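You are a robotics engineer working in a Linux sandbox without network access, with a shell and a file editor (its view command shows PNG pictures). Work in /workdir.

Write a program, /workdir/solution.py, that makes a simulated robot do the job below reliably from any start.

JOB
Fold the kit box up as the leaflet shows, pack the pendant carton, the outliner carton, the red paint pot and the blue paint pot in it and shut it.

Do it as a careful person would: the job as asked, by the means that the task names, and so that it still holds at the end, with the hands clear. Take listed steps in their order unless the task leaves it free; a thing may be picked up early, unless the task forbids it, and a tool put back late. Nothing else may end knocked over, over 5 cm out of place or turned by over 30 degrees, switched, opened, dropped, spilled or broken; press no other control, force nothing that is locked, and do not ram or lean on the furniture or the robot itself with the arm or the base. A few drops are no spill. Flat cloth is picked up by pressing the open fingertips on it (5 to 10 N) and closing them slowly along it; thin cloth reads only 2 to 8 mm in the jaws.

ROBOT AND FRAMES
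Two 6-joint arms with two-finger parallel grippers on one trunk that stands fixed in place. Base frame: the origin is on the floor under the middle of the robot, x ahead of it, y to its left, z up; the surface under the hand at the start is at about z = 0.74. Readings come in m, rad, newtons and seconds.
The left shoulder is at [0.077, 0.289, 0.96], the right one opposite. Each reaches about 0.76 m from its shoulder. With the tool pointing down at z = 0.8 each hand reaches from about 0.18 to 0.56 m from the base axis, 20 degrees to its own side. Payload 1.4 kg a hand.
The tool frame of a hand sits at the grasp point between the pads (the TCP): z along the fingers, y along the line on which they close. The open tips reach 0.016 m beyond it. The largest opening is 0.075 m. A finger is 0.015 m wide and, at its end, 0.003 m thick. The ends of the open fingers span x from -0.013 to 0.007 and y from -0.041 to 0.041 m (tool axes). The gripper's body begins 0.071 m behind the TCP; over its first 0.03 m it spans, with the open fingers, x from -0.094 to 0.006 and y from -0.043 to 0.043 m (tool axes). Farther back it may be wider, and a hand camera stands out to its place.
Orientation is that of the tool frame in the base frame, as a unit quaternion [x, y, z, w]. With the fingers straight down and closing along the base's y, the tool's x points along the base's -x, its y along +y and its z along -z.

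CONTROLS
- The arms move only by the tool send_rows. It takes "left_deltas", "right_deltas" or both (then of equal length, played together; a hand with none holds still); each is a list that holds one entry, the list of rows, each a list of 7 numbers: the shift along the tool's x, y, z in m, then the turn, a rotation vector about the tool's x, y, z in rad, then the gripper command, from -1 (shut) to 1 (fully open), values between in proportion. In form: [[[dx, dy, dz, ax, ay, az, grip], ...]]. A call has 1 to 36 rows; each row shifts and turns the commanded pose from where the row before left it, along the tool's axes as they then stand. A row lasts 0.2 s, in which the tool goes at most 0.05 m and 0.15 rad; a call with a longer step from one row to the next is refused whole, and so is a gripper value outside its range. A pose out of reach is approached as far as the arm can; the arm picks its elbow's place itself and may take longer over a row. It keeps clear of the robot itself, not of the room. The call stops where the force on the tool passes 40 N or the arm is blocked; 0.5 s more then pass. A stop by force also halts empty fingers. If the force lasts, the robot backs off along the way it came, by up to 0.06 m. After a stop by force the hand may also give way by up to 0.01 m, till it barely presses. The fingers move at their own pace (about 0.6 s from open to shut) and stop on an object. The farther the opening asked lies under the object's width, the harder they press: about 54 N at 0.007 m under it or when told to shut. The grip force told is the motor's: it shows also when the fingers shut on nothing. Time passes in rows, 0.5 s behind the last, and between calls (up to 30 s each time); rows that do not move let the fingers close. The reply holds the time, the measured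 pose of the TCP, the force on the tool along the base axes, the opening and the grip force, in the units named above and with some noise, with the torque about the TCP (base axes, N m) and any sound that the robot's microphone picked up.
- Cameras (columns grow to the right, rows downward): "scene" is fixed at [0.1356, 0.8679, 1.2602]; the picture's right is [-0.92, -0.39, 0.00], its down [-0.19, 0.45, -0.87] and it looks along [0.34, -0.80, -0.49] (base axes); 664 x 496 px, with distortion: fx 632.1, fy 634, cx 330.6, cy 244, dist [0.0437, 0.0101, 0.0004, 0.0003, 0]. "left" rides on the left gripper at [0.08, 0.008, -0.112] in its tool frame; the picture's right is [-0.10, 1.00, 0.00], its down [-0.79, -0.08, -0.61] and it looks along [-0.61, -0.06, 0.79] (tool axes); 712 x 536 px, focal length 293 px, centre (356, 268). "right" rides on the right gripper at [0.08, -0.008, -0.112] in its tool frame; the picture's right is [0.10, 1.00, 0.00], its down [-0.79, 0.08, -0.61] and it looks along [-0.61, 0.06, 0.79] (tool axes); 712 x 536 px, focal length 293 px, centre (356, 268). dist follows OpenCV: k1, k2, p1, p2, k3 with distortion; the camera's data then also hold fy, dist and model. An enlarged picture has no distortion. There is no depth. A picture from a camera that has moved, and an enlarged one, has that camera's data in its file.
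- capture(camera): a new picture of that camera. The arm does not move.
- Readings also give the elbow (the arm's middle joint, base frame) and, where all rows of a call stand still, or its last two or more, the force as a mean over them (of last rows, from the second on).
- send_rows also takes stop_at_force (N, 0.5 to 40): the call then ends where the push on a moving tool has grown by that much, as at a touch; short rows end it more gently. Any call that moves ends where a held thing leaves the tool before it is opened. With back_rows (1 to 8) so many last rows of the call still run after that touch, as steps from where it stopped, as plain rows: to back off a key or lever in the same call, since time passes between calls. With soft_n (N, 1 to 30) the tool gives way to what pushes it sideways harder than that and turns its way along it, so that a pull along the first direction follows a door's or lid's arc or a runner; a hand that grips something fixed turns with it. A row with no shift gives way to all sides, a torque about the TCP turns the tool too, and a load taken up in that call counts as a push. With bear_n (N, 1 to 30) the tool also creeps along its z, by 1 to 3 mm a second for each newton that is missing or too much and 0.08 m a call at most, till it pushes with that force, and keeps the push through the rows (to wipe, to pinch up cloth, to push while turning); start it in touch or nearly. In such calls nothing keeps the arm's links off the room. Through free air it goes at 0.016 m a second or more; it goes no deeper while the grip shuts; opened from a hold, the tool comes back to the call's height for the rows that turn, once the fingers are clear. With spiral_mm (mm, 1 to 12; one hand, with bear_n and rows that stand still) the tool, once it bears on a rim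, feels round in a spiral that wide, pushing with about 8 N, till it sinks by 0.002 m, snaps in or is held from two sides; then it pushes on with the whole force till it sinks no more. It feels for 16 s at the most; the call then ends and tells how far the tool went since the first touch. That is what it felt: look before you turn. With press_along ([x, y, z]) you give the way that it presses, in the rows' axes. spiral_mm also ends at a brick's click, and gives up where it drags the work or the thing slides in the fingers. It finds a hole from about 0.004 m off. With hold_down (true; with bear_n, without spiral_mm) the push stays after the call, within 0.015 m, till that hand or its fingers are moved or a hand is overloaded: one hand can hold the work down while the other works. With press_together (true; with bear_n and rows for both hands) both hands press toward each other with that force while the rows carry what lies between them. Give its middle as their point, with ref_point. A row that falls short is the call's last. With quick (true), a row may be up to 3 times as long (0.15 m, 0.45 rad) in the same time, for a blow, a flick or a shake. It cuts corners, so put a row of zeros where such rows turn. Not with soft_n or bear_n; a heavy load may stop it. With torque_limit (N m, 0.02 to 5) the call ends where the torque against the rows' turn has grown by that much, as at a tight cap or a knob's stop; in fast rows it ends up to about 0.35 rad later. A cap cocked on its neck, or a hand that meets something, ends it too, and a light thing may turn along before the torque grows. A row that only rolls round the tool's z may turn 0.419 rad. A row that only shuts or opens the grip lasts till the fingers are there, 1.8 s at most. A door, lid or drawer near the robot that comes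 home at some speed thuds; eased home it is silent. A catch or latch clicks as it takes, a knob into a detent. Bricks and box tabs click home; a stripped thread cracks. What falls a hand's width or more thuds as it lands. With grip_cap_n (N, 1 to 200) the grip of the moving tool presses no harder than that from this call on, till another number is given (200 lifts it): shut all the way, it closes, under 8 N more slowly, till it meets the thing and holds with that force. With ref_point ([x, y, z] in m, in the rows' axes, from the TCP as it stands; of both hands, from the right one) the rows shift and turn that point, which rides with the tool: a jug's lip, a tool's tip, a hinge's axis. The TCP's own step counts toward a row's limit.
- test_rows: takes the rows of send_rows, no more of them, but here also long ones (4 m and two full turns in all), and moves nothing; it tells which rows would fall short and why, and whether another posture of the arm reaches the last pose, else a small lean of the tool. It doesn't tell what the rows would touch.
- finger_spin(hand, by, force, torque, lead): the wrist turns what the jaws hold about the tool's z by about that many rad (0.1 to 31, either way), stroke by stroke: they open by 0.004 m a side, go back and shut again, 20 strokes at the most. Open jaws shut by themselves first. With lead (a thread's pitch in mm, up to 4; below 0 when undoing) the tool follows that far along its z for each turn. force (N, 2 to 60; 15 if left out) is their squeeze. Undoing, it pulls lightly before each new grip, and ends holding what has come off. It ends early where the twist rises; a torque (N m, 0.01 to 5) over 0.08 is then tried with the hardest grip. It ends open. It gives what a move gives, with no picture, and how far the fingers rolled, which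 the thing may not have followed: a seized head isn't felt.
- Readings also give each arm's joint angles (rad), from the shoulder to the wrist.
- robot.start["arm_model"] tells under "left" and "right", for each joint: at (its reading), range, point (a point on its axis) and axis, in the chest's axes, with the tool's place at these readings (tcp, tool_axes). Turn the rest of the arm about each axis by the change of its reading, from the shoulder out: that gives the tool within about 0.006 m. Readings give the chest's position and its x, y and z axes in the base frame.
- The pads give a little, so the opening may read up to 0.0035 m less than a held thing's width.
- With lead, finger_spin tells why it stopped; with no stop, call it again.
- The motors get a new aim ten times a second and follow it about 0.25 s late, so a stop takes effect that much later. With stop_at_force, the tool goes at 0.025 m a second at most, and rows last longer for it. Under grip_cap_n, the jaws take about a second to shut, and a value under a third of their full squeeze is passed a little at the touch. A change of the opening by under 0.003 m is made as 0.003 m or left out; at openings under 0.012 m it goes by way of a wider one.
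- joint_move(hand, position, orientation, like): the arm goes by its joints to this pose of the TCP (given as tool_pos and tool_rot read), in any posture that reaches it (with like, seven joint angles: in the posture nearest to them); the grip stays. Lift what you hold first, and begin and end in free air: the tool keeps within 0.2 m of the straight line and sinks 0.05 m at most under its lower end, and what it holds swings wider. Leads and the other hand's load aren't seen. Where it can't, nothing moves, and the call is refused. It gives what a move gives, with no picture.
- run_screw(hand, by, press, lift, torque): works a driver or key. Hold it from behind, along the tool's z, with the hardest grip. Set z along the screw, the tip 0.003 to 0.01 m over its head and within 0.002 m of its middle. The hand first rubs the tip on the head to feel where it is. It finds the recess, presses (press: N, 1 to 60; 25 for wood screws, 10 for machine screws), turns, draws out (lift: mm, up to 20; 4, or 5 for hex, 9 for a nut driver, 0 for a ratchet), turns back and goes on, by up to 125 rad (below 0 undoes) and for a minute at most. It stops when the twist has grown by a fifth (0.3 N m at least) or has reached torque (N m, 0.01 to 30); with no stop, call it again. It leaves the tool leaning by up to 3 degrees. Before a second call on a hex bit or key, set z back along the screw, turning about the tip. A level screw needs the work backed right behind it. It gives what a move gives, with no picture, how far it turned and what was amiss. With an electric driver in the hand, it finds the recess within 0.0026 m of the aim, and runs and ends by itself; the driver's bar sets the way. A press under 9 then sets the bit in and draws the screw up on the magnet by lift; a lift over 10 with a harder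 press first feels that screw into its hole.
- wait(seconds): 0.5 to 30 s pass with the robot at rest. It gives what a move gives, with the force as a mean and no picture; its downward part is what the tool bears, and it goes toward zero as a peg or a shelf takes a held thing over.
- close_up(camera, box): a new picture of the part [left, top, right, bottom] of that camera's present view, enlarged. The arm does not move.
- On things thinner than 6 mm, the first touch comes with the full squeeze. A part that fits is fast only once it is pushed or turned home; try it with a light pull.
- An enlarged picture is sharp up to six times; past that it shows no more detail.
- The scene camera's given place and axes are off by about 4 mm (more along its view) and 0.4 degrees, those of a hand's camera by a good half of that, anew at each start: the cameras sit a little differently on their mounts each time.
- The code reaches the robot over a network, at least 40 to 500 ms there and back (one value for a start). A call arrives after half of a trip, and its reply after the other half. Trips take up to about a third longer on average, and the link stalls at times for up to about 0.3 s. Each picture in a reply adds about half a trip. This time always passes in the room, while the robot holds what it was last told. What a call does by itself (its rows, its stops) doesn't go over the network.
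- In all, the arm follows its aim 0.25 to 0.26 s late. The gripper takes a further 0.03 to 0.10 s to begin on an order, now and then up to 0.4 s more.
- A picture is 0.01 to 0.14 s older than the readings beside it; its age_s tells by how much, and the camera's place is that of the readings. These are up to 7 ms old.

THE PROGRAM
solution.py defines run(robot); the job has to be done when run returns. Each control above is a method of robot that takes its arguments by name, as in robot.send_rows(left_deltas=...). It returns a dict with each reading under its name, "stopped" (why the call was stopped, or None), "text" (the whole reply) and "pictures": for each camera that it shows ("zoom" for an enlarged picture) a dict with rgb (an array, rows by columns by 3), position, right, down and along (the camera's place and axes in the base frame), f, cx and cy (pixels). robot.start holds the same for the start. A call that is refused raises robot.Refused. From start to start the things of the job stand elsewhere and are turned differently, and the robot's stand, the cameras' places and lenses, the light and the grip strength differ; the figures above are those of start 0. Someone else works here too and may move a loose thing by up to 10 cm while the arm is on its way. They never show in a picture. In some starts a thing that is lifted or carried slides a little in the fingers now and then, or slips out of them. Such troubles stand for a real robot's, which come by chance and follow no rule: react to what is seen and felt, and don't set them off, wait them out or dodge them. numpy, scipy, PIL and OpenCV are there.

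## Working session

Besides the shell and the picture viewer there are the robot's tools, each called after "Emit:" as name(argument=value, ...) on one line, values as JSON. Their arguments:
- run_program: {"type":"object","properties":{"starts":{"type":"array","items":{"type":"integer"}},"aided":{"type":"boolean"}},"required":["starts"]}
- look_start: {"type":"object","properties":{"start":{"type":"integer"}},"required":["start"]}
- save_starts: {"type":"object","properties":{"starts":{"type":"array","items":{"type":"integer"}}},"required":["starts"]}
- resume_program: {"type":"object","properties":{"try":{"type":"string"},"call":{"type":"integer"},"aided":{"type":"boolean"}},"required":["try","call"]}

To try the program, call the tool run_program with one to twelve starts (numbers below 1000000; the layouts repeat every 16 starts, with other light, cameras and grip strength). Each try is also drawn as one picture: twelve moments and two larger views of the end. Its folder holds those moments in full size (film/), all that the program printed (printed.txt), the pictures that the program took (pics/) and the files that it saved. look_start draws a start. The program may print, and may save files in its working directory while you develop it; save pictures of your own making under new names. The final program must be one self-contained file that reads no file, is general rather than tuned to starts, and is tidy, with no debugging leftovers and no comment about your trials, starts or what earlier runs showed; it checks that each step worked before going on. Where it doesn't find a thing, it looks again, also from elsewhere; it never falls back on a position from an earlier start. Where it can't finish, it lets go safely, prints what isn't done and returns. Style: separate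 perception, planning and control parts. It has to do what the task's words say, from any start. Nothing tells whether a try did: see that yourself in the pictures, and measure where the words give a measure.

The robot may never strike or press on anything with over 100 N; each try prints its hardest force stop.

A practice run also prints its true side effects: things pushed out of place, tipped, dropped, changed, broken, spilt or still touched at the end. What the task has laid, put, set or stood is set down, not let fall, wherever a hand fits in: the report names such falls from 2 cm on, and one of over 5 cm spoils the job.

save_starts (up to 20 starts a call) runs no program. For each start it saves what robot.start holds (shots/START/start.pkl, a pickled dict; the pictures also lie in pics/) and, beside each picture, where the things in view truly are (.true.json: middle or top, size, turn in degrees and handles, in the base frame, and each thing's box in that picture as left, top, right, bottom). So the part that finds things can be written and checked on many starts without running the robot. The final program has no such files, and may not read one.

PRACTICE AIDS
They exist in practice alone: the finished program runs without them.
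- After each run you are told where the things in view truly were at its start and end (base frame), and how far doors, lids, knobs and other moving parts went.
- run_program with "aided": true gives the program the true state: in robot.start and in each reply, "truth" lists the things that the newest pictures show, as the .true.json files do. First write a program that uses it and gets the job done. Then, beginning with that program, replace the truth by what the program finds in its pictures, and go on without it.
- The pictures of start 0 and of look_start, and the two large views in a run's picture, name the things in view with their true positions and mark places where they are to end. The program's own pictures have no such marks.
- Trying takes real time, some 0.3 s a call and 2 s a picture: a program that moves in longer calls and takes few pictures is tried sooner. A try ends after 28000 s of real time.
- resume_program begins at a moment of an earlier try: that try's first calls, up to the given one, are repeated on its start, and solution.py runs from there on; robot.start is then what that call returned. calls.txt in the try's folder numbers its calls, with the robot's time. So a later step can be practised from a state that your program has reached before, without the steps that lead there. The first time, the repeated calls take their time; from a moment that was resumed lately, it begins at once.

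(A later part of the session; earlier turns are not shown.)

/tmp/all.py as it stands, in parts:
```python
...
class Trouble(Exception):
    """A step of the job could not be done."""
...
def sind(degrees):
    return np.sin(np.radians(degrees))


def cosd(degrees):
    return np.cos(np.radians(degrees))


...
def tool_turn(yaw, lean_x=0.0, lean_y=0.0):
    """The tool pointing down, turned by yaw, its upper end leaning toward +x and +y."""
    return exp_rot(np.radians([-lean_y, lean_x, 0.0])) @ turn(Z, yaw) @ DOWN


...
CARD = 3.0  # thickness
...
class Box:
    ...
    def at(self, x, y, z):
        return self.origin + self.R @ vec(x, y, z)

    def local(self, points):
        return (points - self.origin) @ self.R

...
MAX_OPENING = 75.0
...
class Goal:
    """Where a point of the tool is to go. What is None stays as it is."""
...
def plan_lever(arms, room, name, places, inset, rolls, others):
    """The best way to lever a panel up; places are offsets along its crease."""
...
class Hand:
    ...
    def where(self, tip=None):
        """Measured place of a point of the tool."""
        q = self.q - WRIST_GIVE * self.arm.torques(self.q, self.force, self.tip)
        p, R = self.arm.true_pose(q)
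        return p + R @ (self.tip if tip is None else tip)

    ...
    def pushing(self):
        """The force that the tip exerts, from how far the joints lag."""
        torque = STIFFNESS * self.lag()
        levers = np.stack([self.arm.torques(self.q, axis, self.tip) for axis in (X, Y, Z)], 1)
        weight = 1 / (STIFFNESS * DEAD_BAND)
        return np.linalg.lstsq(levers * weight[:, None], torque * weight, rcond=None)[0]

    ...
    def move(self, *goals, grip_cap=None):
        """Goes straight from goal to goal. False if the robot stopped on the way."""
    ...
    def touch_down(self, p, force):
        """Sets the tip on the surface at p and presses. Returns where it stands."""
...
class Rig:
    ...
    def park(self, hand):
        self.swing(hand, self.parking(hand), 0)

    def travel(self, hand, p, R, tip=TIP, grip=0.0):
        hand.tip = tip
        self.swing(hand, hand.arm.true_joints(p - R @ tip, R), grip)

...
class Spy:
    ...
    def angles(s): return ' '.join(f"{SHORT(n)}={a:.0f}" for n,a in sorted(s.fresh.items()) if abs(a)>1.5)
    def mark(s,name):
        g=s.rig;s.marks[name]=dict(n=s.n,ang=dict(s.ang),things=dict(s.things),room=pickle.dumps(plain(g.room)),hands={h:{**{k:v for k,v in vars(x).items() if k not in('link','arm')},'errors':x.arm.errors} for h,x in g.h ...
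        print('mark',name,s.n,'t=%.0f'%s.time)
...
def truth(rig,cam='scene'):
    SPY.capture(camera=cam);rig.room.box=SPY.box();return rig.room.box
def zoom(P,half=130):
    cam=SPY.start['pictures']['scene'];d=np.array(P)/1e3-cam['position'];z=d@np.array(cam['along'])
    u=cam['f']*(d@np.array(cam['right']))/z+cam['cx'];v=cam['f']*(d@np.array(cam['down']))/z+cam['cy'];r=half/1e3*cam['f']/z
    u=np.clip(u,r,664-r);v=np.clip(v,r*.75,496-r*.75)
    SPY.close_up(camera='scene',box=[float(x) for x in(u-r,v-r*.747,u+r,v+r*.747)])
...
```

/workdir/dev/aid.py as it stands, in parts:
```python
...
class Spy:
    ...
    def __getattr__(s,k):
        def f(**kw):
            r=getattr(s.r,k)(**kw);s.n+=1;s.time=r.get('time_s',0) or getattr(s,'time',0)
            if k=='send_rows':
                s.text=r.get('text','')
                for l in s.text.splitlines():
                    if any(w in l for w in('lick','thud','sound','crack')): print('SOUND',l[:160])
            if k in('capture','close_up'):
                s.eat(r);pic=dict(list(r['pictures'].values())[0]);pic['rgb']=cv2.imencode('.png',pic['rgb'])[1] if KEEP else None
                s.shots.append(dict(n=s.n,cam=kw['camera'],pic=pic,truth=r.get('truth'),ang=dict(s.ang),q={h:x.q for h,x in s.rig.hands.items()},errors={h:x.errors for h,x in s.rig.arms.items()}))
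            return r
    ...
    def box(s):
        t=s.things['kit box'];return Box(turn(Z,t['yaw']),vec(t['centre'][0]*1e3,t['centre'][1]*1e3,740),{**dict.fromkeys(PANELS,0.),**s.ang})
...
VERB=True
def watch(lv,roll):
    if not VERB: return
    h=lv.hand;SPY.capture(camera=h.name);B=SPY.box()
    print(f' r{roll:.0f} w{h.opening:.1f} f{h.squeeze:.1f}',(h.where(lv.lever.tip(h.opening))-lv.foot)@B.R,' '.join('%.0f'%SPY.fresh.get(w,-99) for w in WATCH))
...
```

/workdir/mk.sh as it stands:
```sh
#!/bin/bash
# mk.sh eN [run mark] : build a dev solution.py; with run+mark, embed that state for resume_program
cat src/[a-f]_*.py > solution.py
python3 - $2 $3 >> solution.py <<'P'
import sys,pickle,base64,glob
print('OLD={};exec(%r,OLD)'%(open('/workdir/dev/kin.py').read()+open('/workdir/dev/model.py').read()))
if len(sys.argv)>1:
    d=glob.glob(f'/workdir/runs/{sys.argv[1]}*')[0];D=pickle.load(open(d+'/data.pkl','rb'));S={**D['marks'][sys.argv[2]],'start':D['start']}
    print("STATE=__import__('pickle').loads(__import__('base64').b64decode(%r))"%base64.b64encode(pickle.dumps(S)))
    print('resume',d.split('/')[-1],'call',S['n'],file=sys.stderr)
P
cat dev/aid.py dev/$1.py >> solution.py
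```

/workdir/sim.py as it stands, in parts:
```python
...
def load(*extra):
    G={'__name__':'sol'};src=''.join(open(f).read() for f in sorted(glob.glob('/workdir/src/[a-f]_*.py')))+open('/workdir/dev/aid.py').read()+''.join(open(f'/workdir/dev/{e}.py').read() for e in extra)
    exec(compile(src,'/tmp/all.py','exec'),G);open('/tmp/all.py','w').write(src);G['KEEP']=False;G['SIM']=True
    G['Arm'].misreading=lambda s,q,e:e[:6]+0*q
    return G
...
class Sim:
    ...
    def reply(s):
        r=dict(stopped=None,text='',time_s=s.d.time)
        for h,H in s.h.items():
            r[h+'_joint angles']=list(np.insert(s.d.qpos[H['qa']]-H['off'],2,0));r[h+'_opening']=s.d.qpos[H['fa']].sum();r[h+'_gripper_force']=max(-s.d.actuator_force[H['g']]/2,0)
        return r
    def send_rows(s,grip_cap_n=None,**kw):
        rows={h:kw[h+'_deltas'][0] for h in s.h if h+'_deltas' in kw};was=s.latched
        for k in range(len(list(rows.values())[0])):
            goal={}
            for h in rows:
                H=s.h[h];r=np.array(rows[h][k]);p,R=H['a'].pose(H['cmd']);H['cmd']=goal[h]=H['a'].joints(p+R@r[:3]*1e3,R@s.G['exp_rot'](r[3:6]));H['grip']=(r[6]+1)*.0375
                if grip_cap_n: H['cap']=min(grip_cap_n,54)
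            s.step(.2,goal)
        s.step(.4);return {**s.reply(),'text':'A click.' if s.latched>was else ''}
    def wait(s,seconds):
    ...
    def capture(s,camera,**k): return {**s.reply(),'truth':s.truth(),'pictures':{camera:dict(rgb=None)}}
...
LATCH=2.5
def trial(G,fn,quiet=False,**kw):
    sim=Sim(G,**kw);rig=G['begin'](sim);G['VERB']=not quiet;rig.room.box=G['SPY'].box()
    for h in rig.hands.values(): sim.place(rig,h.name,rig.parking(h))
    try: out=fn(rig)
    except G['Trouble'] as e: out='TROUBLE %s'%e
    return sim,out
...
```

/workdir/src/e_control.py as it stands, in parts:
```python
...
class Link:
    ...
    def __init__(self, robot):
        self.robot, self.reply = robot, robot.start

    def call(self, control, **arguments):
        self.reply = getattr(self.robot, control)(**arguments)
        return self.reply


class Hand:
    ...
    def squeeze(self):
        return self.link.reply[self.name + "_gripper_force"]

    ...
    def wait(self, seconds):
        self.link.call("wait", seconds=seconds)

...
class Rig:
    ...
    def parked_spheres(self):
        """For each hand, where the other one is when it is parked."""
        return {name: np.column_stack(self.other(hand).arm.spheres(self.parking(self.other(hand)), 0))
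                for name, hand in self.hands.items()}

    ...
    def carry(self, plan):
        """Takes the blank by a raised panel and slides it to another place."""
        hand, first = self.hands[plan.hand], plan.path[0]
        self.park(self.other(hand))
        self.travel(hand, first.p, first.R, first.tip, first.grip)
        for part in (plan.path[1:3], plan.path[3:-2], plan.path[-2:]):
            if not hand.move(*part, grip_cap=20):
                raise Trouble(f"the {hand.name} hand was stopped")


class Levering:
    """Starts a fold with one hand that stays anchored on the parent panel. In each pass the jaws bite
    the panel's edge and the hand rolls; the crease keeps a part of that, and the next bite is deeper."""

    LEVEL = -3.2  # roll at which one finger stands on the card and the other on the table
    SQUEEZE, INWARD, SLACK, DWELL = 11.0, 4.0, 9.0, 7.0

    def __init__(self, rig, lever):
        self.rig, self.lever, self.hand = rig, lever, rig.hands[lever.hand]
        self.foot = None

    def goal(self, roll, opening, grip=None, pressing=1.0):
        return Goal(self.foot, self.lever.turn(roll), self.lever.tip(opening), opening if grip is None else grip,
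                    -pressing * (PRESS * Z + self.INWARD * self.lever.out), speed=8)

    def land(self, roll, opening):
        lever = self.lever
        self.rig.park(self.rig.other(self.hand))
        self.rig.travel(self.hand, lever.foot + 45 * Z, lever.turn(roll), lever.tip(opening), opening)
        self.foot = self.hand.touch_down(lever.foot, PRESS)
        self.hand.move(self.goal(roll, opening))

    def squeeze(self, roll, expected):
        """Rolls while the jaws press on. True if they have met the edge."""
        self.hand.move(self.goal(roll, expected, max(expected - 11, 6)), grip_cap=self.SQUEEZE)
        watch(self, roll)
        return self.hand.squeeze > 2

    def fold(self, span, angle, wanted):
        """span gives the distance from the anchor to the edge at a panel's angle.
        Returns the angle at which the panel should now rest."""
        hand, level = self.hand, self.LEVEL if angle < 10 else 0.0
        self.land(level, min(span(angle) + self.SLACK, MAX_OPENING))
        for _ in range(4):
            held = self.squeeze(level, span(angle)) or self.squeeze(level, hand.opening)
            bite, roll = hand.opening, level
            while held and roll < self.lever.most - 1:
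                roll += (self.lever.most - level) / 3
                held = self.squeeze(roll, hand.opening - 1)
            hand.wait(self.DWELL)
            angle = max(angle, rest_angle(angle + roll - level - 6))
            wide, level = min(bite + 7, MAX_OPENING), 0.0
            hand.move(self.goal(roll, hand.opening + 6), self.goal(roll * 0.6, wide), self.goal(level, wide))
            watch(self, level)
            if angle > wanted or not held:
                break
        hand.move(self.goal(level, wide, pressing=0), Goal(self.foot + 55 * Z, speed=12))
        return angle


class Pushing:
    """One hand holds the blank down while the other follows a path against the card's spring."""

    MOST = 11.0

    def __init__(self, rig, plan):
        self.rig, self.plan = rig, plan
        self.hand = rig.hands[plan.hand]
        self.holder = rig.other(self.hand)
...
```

Emit:
resume_program(try="028_start9", call=369, aided=true)

```text
start 9: the program ran to its end; ended at 701 s after 57 calls; force stops 0; side effects: none; picture: runs/038_start9/film.png
truly, at the start (base frame, m): kit box middle [0.352, 0.036, 0.741], turned 2.0 degrees; pendant carton middle [0.513, -0.124, 0.75], turned -108.0 degrees; kit box inside top [0.352, 0.038, 0.743], turned 2.0 degrees; outliner carton middle [0.46, -0.248, 0.75], turned 120.0 degrees; red paint pot middle [0.482, -0.34, 0.752], turned 46.0 degrees; blue paint pot middle [0.301, -0.224, 0.752], turned -71.0 degrees; kit box left side middle [0.249, 0.033, 0.741], turned to -0.0 degrees (shut 90.0, open 0.0); kit box left front ear middle [0.252, -0.075, 0.741], turned to -0.0 degrees (shut 90.0, open 0.0); kit box front wall middle [0.355, -0.072, 0.741], turned to -0.0 degrees (shut 90.0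, open 0.0); kit box left back ear middle [0.246, 0.14, 0.741], turned to 0.0 degrees (shut 90.0, open 0.0); kit box back wall middle [0.348, 0.144, 0.741], turned to -0.0 degrees (shut 90.0, open 0.0); kit box wall top middle [0.356, -0.102, 0.741], turned to -0.0 degrees (shut 90.0, open 0.0); kit box inner wall middle [0.357, -0.132, 0.741], turned to -0.0 degrees (shut 90.0, open 0.0); kit box right side middle [0.455, 0.039, 0.741], turned to -0.0 degrees (shut 90.0, open 0.0); kit box right front ear middle [0.458, -0.068, 0.741], turned to -0.0 degrees (shut 90.0, open 0.0); kit box right back ear middle [0.451, 0.147, 0.741], turned to 0.0 degrees (shut 90.0, open 0.0)
truly, at the end (base frame, m): kit box middle [0.383, 0.112, 0.742], turned 0.0 degrees; pendant carton middle [0.513, -0.124, 0.75], turned -108.0 degrees; kit box inside top [0.383, 0.114, 0.743], turned 0.0 degrees; outliner carton middle [0.46, -0.248, 0.75], turned 120.0 degrees; red paint pot middle [0.482, -0.34, 0.752], turned 46.0 degrees; blue paint pot middle [0.301, -0.224, 0.752], turned -71.0 degrees; kit box wall top middle [0.383, 0.034, 0.795], turned to 78.6 degrees (shut 90.0, open 0.0); kit box left front ear middle [0.336, 0.033, 0.769], turned to 89.6 degrees (shut 90.0, open 0.0); kit box inner wall middle [0.383, 0.037, 0.77], turned to 100.5 degrees (shut 90.0, open 0.0); kit box front wall middle [0.383, 0.03, 0.768], turned to 89.6 degrees (shut 90.0, open 0.0); kit box left side middle [0.306, 0.112, 0.768], turned to 88.8 degrees (shut 90.0, open 0.0); kit box right front ear middle [0.431, 0.034, 0.769], turned to 89.6 degrees (shut 90.0, open 0.0); kit box right side middle [0.46, 0.112, 0.768], turned to 88.8 degrees (shut 90.0, open 0.0); kit box left back ear middle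 [0.333, 0.199, 0.769], turned to 71.4 degrees (shut 90.0, open 0.0); kit box left lid wing middle [0.29, 0.326, 0.742], turned to 0.1 degrees (shut 90.0, open 0.0); kit box right back ear middle [0.433, 0.203, 0.769], turned to 65.5 degrees (shut 90.0, open 0.0)
truly, parts that move: kit box left side turns from 90 (shut) to 0 (open) degrees: -0 at the start, -0 to 88.8 on the way, 88.8 at the end; kit box left front ear turns from 90 (shut) to 0 (open) degrees: -0 at the start, -0 to 90 on the way, 89.6 at the end; kit box front wall turns from 90 (shut) to 0 (open) degrees: -0 at the start, -0 to 90.6 on the way, 89.6 at the end; kit box left back ear turns from 90 (shut) to 0 (open) degrees: 0 at the start, 0 to 71.5 on the way, 71.4 at the end; kit box back wall turns from 90 (shut) to 0 (open) degrees: -0 at the start, -1.5 to 0.2 on the way, -0.1 at the end; kit box wall top turns from 90 (shut) to 0 (open) degrees: -0 at the start, -0 to 79.8 on the way, 78.6 at the end; kit box inner wall turns from 90 (shut) to 0 (open) degrees: -0 at the start, -0 to 124.3 on the way, 100.5 at the end; kit box right side turns from 90 (shut) to 0 (open) degrees: -0 at the start, -0 to 88.8 on the way, 88.8 at the end
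carried w 8.1 f 39.3 [ -2.  -75.7  36.2] [ 0.1  0.7 -0.5] z 4.0 be+=65 be-=72 front=90 fe+=90 fe-=90 inner=121 s+=88 s-=88 top=58
[383. 110. 740.] 1.0
loose w 30.3 f 1.2 [ -0.9 -67.5  37.8] [-0.   0.1  0.2] z 2.0 be+=65 be-=72 front=87 fe+=89 fe-=89 inner=97 s+=87 s-=87 top=42
settled w 30.3 f 0.7 [-52.5 -66.9  34. ] [-1.8 -0.8 -1.8] z 1.0 be+=69 be-=72 front=89 fe-=89 inner=103 s-=85 top=40
cap w 21.5 f 6.3 [-50.8 -72.5  32.4] [ 0.1 -0.2 -1.2] z 1.0 be+=66 be-=71 front=89 fe+=90 fe-=90 inner=112 s+=86 s-=86 top=43
mark over 394 t=672
6 w 0.0 f 38.3 [ 53.8 -79.3  53.2] [-0.1  0.2 -6. ] z 2.0 be+=66 be-=71 front=90 fe+=90 fe-=90 inner=120 s+=88 s-=88 top=58
18 w 0.0 f 38.4 [ 53.2 -79.6  51.8] [ -0.1   0.7 -17.2] z 2.0 be+=66 be-=71 front=90 fe+=90 fe-=90 inner=119 s+=88 s-=88 top=60
8.9 8.2
24 w 0.0 f 38.3 [ 51.8 -79.8  49.8] [  0.2   1.  -22.4] z 2.0 be+=66 be-=71 front=90 fe+=90 fe-=90 inner=118 s+=88 s-=88 top=61
8.9 8.3
30 w 0.0 f 38.9 [ 50.5 -78.5  46.6] [  0.4   1.4 -26.7] z 2.0 be+=66 be-=71 front=90 fe+=90 fe-=90 inner=101 s+=89 s-=89 top=80
9.4 10.1
STOP None ['row 2 (row 2: the arm would meet the other arm; short by 0.01 m and 0.017 rad)']
35 w 0.0 f 38.8 [ 49.3 -76.9  42.3] [  0.6   1.6 -32.1] z 2.0 be+=66 be-=71 front=90 fe+=90 fe-=90 inner=101 s+=89 s-=89 top=80
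9.299999999999999 11.0
off w 0.0 f 38.2 [ 53.5 -79.  109.5] [-0.1 -1.  -3.1] z 2.0 be+=66 be-=71 front=90 fe+=90 fe-=90 inner=100 s+=89 s-=89 top=80
open 22 w 22.3 f 0.1 [-51.7 -76.8  32.2] [ 0.6  0.3 -2.5] z 2.0 be+=66 be-=71 front=90 fe+=90 fe-=90 inner=100 s+=89 s-=89 top=79
open 50 w 50.3 f 0.1 [-52.1 -77.4  31.7] [ 0.6  0.3 -2.3] z 2.0 be+=66 be-=71 front=90 fe+=90 fe-=90 inner=100 s+=89 s-=89 top=79
free w 50.3 f 0.0 [-50.8 -76.8 116.6] [ 0.4  0.1 -2. ] z 2.0 be+=66 be-=71 front=90 fe+=90 fe-=90 inner=100 s+=89 s-=89 top=79
mark latched 426 t=701
```

```bash
cd /workdir && cat > dev/e18.py <<'E'
def st(rig,tag,h):
    B=truth(rig);print(tag,'w %.1f f %.1f'%(h.opening,h.squeeze),B.local(h.where()),h.pushing(),SPY.angles());return B
def main(rig):
    R,L=rig.hands['right'],rig.hands['left'];B=truth(rig)
    p=B.at(56,-73,59.5);L.touch_down(p,6);st(rig,'6',L)
    for f in(22,26,30,35):
        L.move(Goal(L.where(),force=-f*Z));r=rig.link.reply;print({k:v for k,v in r.items() if not k.startswith(('left','right','chest','pictures','truth','text'))});st(rig,f,L)
    print(r['text'])
    print(SPY.things['kit box inner wall'],SPY.things['kit box'])
    L.move(Goal(L.where()+3*Z),Goal(L.where()+60*Z));st(rig,'off',L);rig.park(L)
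    R.move(Goal(grip=40),Goal(),Goal(R.where()+90*Z));B=st(rig,'free',R)
    rig.travel(R,B.at(0,-20,50),B.R@tool_turn(-70,0,0));SPY.capture(camera='right');rig.park(R);zoom(B.at(0,-70,20),100);SPY.mark('latched')
E
./mk.sh e18 038 over
```

```text
resume 038_start9 call 394
```

Emit:
resume_program(try="038_start9", call=394, aided=true)

```text
start 9: the program ran to its end; ended at 709 s after 25 calls; force stops 0; side effects: none; picture: runs/039_start9/film.png
truly, at the start (base frame, m): kit box middle [0.352, 0.036, 0.741], turned 2.0 degrees; pendant carton middle [0.513, -0.124, 0.75], turned -108.0 degrees; kit box inside top [0.352, 0.038, 0.743], turned 2.0 degrees; outliner carton middle [0.46, -0.248, 0.75], turned 120.0 degrees; red paint pot middle [0.482, -0.34, 0.752], turned 46.0 degrees; blue paint pot middle [0.301, -0.224, 0.752], turned -71.0 degrees; kit box left side middle [0.249, 0.033, 0.741], turned to -0.0 degrees (shut 90.0, open 0.0); kit box left front ear middle [0.252, -0.075, 0.741], turned to -0.0 degrees (shut 90.0, open 0.0); kit box front wall middle [0.355, -0.072, 0.741], turned to -0.0 degrees (shut 90.0, open 0.0); kit box left back ear middle [0.246, 0.14, 0.741], turned to 0.0 degrees (shut 90.0, open 0.0); kit box back wall middle [0.348, 0.144, 0.741], turned to -0.0 degrees (shut 90.0, open 0.0); kit box wall top middle [0.356, -0.102, 0.741], turned to -0.0 degrees (shut 90.0, open 0.0); kit box inner wall middle [0.357, -0.132, 0.741], turned to -0.0 degrees (shut 90.0, open 0.0); kit box right side middle [0.455, 0.039, 0.741], turned to -0.0 degrees (shut 90.0, open 0.0); kit box right front ear middle [0.458, -0.068, 0.741], turned to -0.0 degrees (shut 90.0, open 0.0); kit box right back ear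 middle [0.451, 0.147, 0.741], turned to 0.0 degrees (shut 90.0, open 0.0)
truly, at the end (base frame, m): kit box middle [0.383, 0.112, 0.742], turned 0.0 degrees; pendant carton middle [0.513, -0.124, 0.75], turned -108.0 degrees; kit box inside top [0.383, 0.113, 0.743], turned 0.0 degrees; outliner carton middle [0.46, -0.248, 0.75], turned 120.0 degrees; red paint pot middle [0.482, -0.34, 0.752], turned 46.0 degrees; blue paint pot middle [0.301, -0.224, 0.752], turned -71.0 degrees; kit box left lid wing middle [0.289, 0.326, 0.742], turned to 0.1 degrees (shut 90.0, open 0.0); kit box left back ear middle [0.333, 0.199, 0.769], turned to 71.4 degrees (shut 90.0, open 0.0); kit box lid middle [0.382, 0.323, 0.741], turned to 0.0 degrees (shut 90.0, open 0.0); kit box lid flap middle [0.381, 0.421, 0.742], turned to 0.1 degrees (shut 90.0, open 0.0); kit box back wall middle [0.382, 0.22, 0.741], turned to -0.0 degrees (shut 90.0, open 0.0); kit box left side middle [0.306, 0.111, 0.768], turned to 88.8 degrees (shut 90.0, open 0.0); kit box right back ear middle [0.433, 0.202, 0.769], turned to 65.5 degrees (shut 90.0, open 0.0); kit box right lid wing middle [0.474, 0.327, 0.742], turned to 0.1 degrees (shut 90.0, open 0.0); kit box left front ear middle [0.336, 0.033, 0.769], turned to 89.6 degrees (shut 90.0, open 0.0); kit box right side middle [0.46, 0.112, 0.768], turned to 88.8 degrees (shut 90.0, open 0.0)
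truly, parts that move: kit box left side turns from 90 (shut) to 0 (open) degrees: -0 at the start, -0 to 88.9 on the way, 88.8 at the end; kit box left front ear turns from 90 (shut) to 0 (open) degrees: -0 at the start, -0 to 90 on the way, 89.6 at the end; kit box front wall turns from 90 (shut) to 0 (open) degrees: -0 at the start, -0 to 90.6 on the way, 89.6 at the end; kit box left back ear turns from 90 (shut) to 0 (open) degrees: 0 at the start, 0 to 71.5 on the way, 71.4 at the end; kit box back wall turns from 90 (shut) to 0 (open) degrees: -0 at the start, -1.5 to 0.2 on the way, -0 at the end; kit box wall top turns from 90 (shut) to 0 (open) degrees: -0 at the start, -0 to 80.7 on the way, 79.2 at the end; kit box inner wall turns from 90 (shut) to 0 (open) degrees: -0 at the start, -0 to 124.3 on the way, 99.9 at the end; kit box right side turns from 90 (shut) to 0 (open) degrees: -0 at the start, -0 to 88.9 on the way, 88.8 at the end
6 w 0.0 f 39.3 [ 55.3 -72.9  53.5] [-0.1  0.  -6.4] be+=66 be-=71 front=90 fe+=90 fe-=90 inner=121 s+=88 s-=88 top=54
{'stopped': None, 'time_s': 681.7}
22 w 0.0 f 38.6 [ 53.2 -73.7  49.8] [  0.1   0.6 -21.9] be+=66 be-=71 front=90 fe+=90 fe-=90 inner=119 s+=88 s-=88 top=60
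{'stopped': None, 'time_s': 682.9}
26 w 0.0 f 38.2 [ 50.6 -74.5  48.1] [  0.1   1.1 -25.1] be+=66 be-=71 front=90 fe+=90 fe-=90 inner=116 s+=88 s-=88 top=64
SOUND heard: click, click
{'stopped': None, 'time_s': 684.0, 'heard': 'click, click'}
30 w 0.0 f 38.8 [ 49.9 -74.5  45.5] [  0.2   1.4 -27.9] be+=66 be-=71 front=90 fe+=90 fe-=90 inner=100 s+=89 s-=89 top=80
STOP None ['row 2 (row 2: the arm would meet the other arm; short by 0.007 m and 0.017 rad)']
{'stopped': None, 'time_s': 685.2}
35 w 0.0 f 38.9 [ 47.1 -74.1  40.4] [  0.3   1.8 -32.6] be+=66 be-=71 front=90 fe+=90 fe-=90 inner=100 s+=89 s-=89 top=81
time_s: 685.2
left_tool_pos: [0.4339, 0.0397, 0.8033]
left_tool_rot: [-0.523, 0.848, -0.018, -0.081]
left_contact_force: [4.2, -0.5, 30.9]
left_wrist_torque: [-0.16, 0.19, -0.05]
left_opening: 0.0
left_gripper_force: 38.9
left_joint angles: [0.456, 0.908, 0.0, 1.262, 1.03, 1.414, 1.555]
left_elbow: [0.2652, 0.2001, 1.123]
left hand out of reach, approached as far as the arm can: row 2 (row 2: the arm would meet the other arm; short by 0.007 m and 0.017 rad)
right_tool_pos: [0.328, 0.0325, 0.7877]
right_tool_rot: [0.004, 0.992, -0.003, 0.123]
right_contact_force: [-0.5, -1.4, 2.7]
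right_wrist_torque: [-0.14, 0.04, 0.0]
right_opening: 0.0093
right_gripper_force: 9.0
right_joint angles: [0.89, 0.738, 0.0, 1.58, 0.672, 1.766, 0.883]
right_elbow: [0.184, -0.1459, 1.1552]
left joints allow a turn about the tool's z of: [0.349, 0.0]
chest position: [-0.0006, -0.0, 0.9601]
chest axes: [[1.0, 0.0, 0.0005], [0.0, 1.0, 0.0], [-0.0005, 0.0, 1.0]]
{'name': 'kit box inner wall', 'centre': [0.383, 0.037, 0.769], 'handles': [[0.383, 0.036, 0.751]], 'moves': 'turns', 'axis': [-1.0, -0.01, 0.0], 'pivot': [0.383, 0.037, 0.796], 'now': 99.8, 'shut_open': [90.0, 0.0]} {'name': 'kit box', 'centre': [0.383, 0.112, 0.742], 'size': [0.153, 0.163, 0.003], 'yaw': 0.0, 'tilt': 0, 'foot_top_z': [0.74, 0.743]}
off w 0.0 f 38.6 [ 49.2 -76.2 108.6] [-0.2 -0.2 -1.5] be+=66 be-=71 front=90 fe+=90 fe-=90 inner=100 s+=89 s-=89 top=81
free w 40.3 f 0.1 [-49.8 -77.5 125.7] [ 0.2 -0.  -1.3] be+=66 be-=71 front=90 fe+=90 fe-=90 inner=100 s+=89 s-=89 top=79
mark latched 419 t=709
```

```bash
cd /workdir
python3 - <<'E'
s=open('src/e_control.py').read()
a=s.index("        hand.move(self.goal(level, wide, pressing=0), Goal(self.foot + 55 * Z, speed=12))");b=s.index("class Pushing:")
s=s[:a]+'''        self.leave(level, wide)
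        return angle

    def leave(self, roll, opening):
        self.hand.move(self.goal(roll, opening, pressing=0), Goal(self.foot + 60 * Z, speed=12))

    def push_over(self, span, inset, last):
        """Closes the jaws on a panel that is half up, till the free fingertip has pushed it to the last angle."""
        hand, most, wide = self.hand, self.lever.most, min(span + self.SLACK, MAX_OPENING)
        narrow = (CARD / 2 * (1 + cosd(last)) + inset * sind(last)) / sind(last - most) - 2
        self.land(2, wide)
        self.squeeze(2, span)
        for share in np.linspace(0, 1, 6)[1:]:
            roll, opening = 2 + share * (most - 2), span - 3 + share * (narrow - span + 3)
            hand.move(self.goal(roll, opening), grip_cap=self.FIRM)
            watch(self, roll)
        hand.wait(self.LONG_DWELL)
        watch(self, roll)
        hand.move(self.goal(most * 0.7, narrow + 14), self.goal(most * 0.3, inset + 16), self.goal(2, inset + 28))
        self.leave(2, inset + 28)


'''+s[b:]
s=s.replace("SQUEEZE, INWARD, SLACK, DWELL = 11.0, 4.0, 9.0, 7.0","SQUEEZE, FIRM, INWARD, SLACK = 11.0, 16.0, 4.0, 9.0\n    DWELL, LONG_DWELL = 7.0, 18.0")
s=s.replace('''        self.robot, self.reply = robot, robot.start
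''','''        self.robot, self.reply, self.clicks = robot, robot.start, 0
''').replace('''        self.reply = getattr(self.robot, control)(**arguments)
''','''        self.reply = getattr(self.robot, control)(**arguments)
        self.clicks += self.reply.get("heard", "").count("click")
''')
s=s.replace('''                raise Trouble(f"the {hand.name} hand was stopped")


class Levering''','''                raise Trouble(f"the {hand.name} hand was stopped")


class Levering''')
open('src/e_control.py','w').write(s)
s=open('dev/aid.py').read()
s=s.replace('''            if k=='send_rows':
                s.text=r.get('text','')
                for l in s.text.splitlines():
                    if any(w in l for w in('lick','thud','sound','crack')): print('SOUND',l[:160])
''','''            if r.get('heard'): print('SOUND',k,r['heard'])
''')
open('dev/aid.py','w').write(s)
s=open('sim.py').read()
s=s.replace("'text':'A click.' if s.latched>was else ''","'heard':'click' if s.latched>was else ''")
open('sim.py','w').write(s)
E
cat > dev/e19.py <<'E'
def lever(rig,name,places,inset,rolls):
    truth(rig)
    lever,score=plan_lever(rig.arms,rig.room,name,places,inset,rolls,rig.parked_spheres())
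    print(name,lever.hand,rig.room.box.local(lever.foot),lever.side,lever.lean,lever.most,'%.2f'%score)
    return Levering(rig,lever)
def onehand(rig,name,places,depth,inset,last,wanted=40):
    global WATCH,VERB
    WATCH=[name];V=VERB;VERB=False
    a=lever(rig,name,places,11,{42:.6,36:.5,30:.3,25:0}).fold(lambda a:11+depth*cosd(a),0,wanted);VERB=V;truth(rig);print(a,SPY.angles())
    lever(rig,name,places,inset,{42:.6,36:.5,30:.3}).push_over(inset+depth*cosd(a),inset,last);truth(rig);print(SPY.angles())
def main(rig):
    onehand(rig,'wing+',(215,230,245),45,33,156)
    onehand(rig,'wing-',(215,230,245),45,33,156);SPY.mark('wings')
    onehand(rig,'flap',(0,-15,15),43,28,135);SPY.mark('flap')
E
cat > t/t5.py <<'E'
import sys;sys.path.insert(0,'/workdir')
from sim import *
G=load('e19')
sim,out=trial(G,G['main'],mu=.5,pose=(383,112,0),state={'side+':(150,80),'side-':(150,80),'back ear+':(135,68),'back ear-':(135,68)});print(out)
E
python3 t/t5.py
```

```text
wing+ left [ 61. 230.   3.] 1 -10 25 0.40
25.221119999999996 be+=67 be-=67 s+=75 s-=75 w+=26
wing+ left [ 39. 230.   3.] 1 -10 30 -8.76
 r2 w73.9 f11.0 [-0.3 -0.2  0.1] 26
 r8 w59.2 f0.0 [7.9 1.8 0.3] 40
 r13 w48.0 f0.0 [12.4  3.3  0.6] 50
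 r19 w37.4 f1.6 [15.4  4.9  0.8] 57
 r24 w30.5 f16.0 [13.5  5.   4.3] 70
 r30 w14.0 f0.0 [5.9 6.8 1.3] 106
 r30 w14.1 f0.0 [5.8 6.8 1.3] 106
be+=67 be-=67 s+=74 s-=74 w+=61
wing- left [-61. 230.   3.] 1 -20 42 -9.12
43.0272 be+=66 be-=66 s+=72 s-=72 w+=58 w-=45
wing- left [-39. 230.   3.] 1 -10 42 1.25
 r2 w54.9 f0.0 [-1.  -1.4 -0. ] 65
 r10 w52.6 f0.0 [-0.  -1.4  0.4] 76
 r18 w42.4 f0.0 [ 0.6 -1.4  0.7] 96
 r26 w32.2 f0.0 [ 1.1 -1.4  1. ] 115
 r34 w22.3 f0.0 [ 1.4 -1.3  1.2] 140
 r42 w12.1 f0.0 [ 1.7 -1.2  1.4] 159
 r42 w12.1 f0.0 [ 1.9 -1.2  1.4] 159
be+=65 be-=65 s+=72 s-=72 w+=57 w-=95
mark wings 109 t=121
flap left [-15. 277.   3.] -1 30 42 -10.82
23.520000000000007 be+=65 be-=65 flap=13 s+=72 s-=72 w+=48 w-=92
flap left [-15. 260.   3.] -1 10 42 0.87
 r2 w69.6 f11.0 [-0.4 -0.5  0. ] 16
 r10 w55.7 f4.0 [0.8 9.4 0.4] 31
 r18 w46.1 f1.1 [ 2.7 13.8  0.5] 39
 r26 w38.6 f14.2 [ 3.4 14.8  1.5] 44
 r34 w37.9 f16.0 [ 3.7 11.1  2. ] 53
 r42 w37.3 f16.0 [3.8 9.3 2.3] 62
 r42 w37.0 f16.0 [3.8 9.2 2.5] 62
be+=65 be-=65 flap=34 s+=71 s-=71 w+=50 w-=90
mark flap 148 t=163
None
```

```bash
cd /workdir && ls && wc -l src/*.py dev/*.py sim.py t/*.py
```

```text
bak
dev
dry.py
mk.sh
mont.py
ortho.py
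pics
runs
shots
sim.py
solution.py
src
start0
t
v.sh
    82 src/a_geometry.py
   265 src/b_models.py
   421 src/d_planning.py
   324 src/e_control.py
    94 dev/aid.py
     2 dev/ana.py
    13 dev/e1.py
     8 dev/e10.py
    23 dev/e11.py
    13 dev/e12.py
     6 dev/e13.py
    17 dev/e14.py
    38 dev/e15.py
    38 dev/e16.py
    21 dev/e17.py
    12 dev/e18.py
    14 dev/e19.py
    15 dev/e2.py
    23 dev/e3.py
    14 dev/e4.py
    20 dev/e5.py
    20 dev/e6.py
    34 dev/e7.py
    14 dev/e8.py
    14 dev/e9.py
    32 dev/kin.py
    82 dev/lib0.py
   150 dev/lib1.py
    93 dev/model.py
   111 sim.py
    12 t/a1.py
    23 t/a2.py
    25 t/fb.py
    36 t/fr.py
    17 t/s1.py
    31 t/s2.py
     3 t/t1.py
     9 t/t2.py
    10 t/t3.py
    10 t/t4.py
     4 t/t5.py
    16 t/t6.py
  2209 total
```

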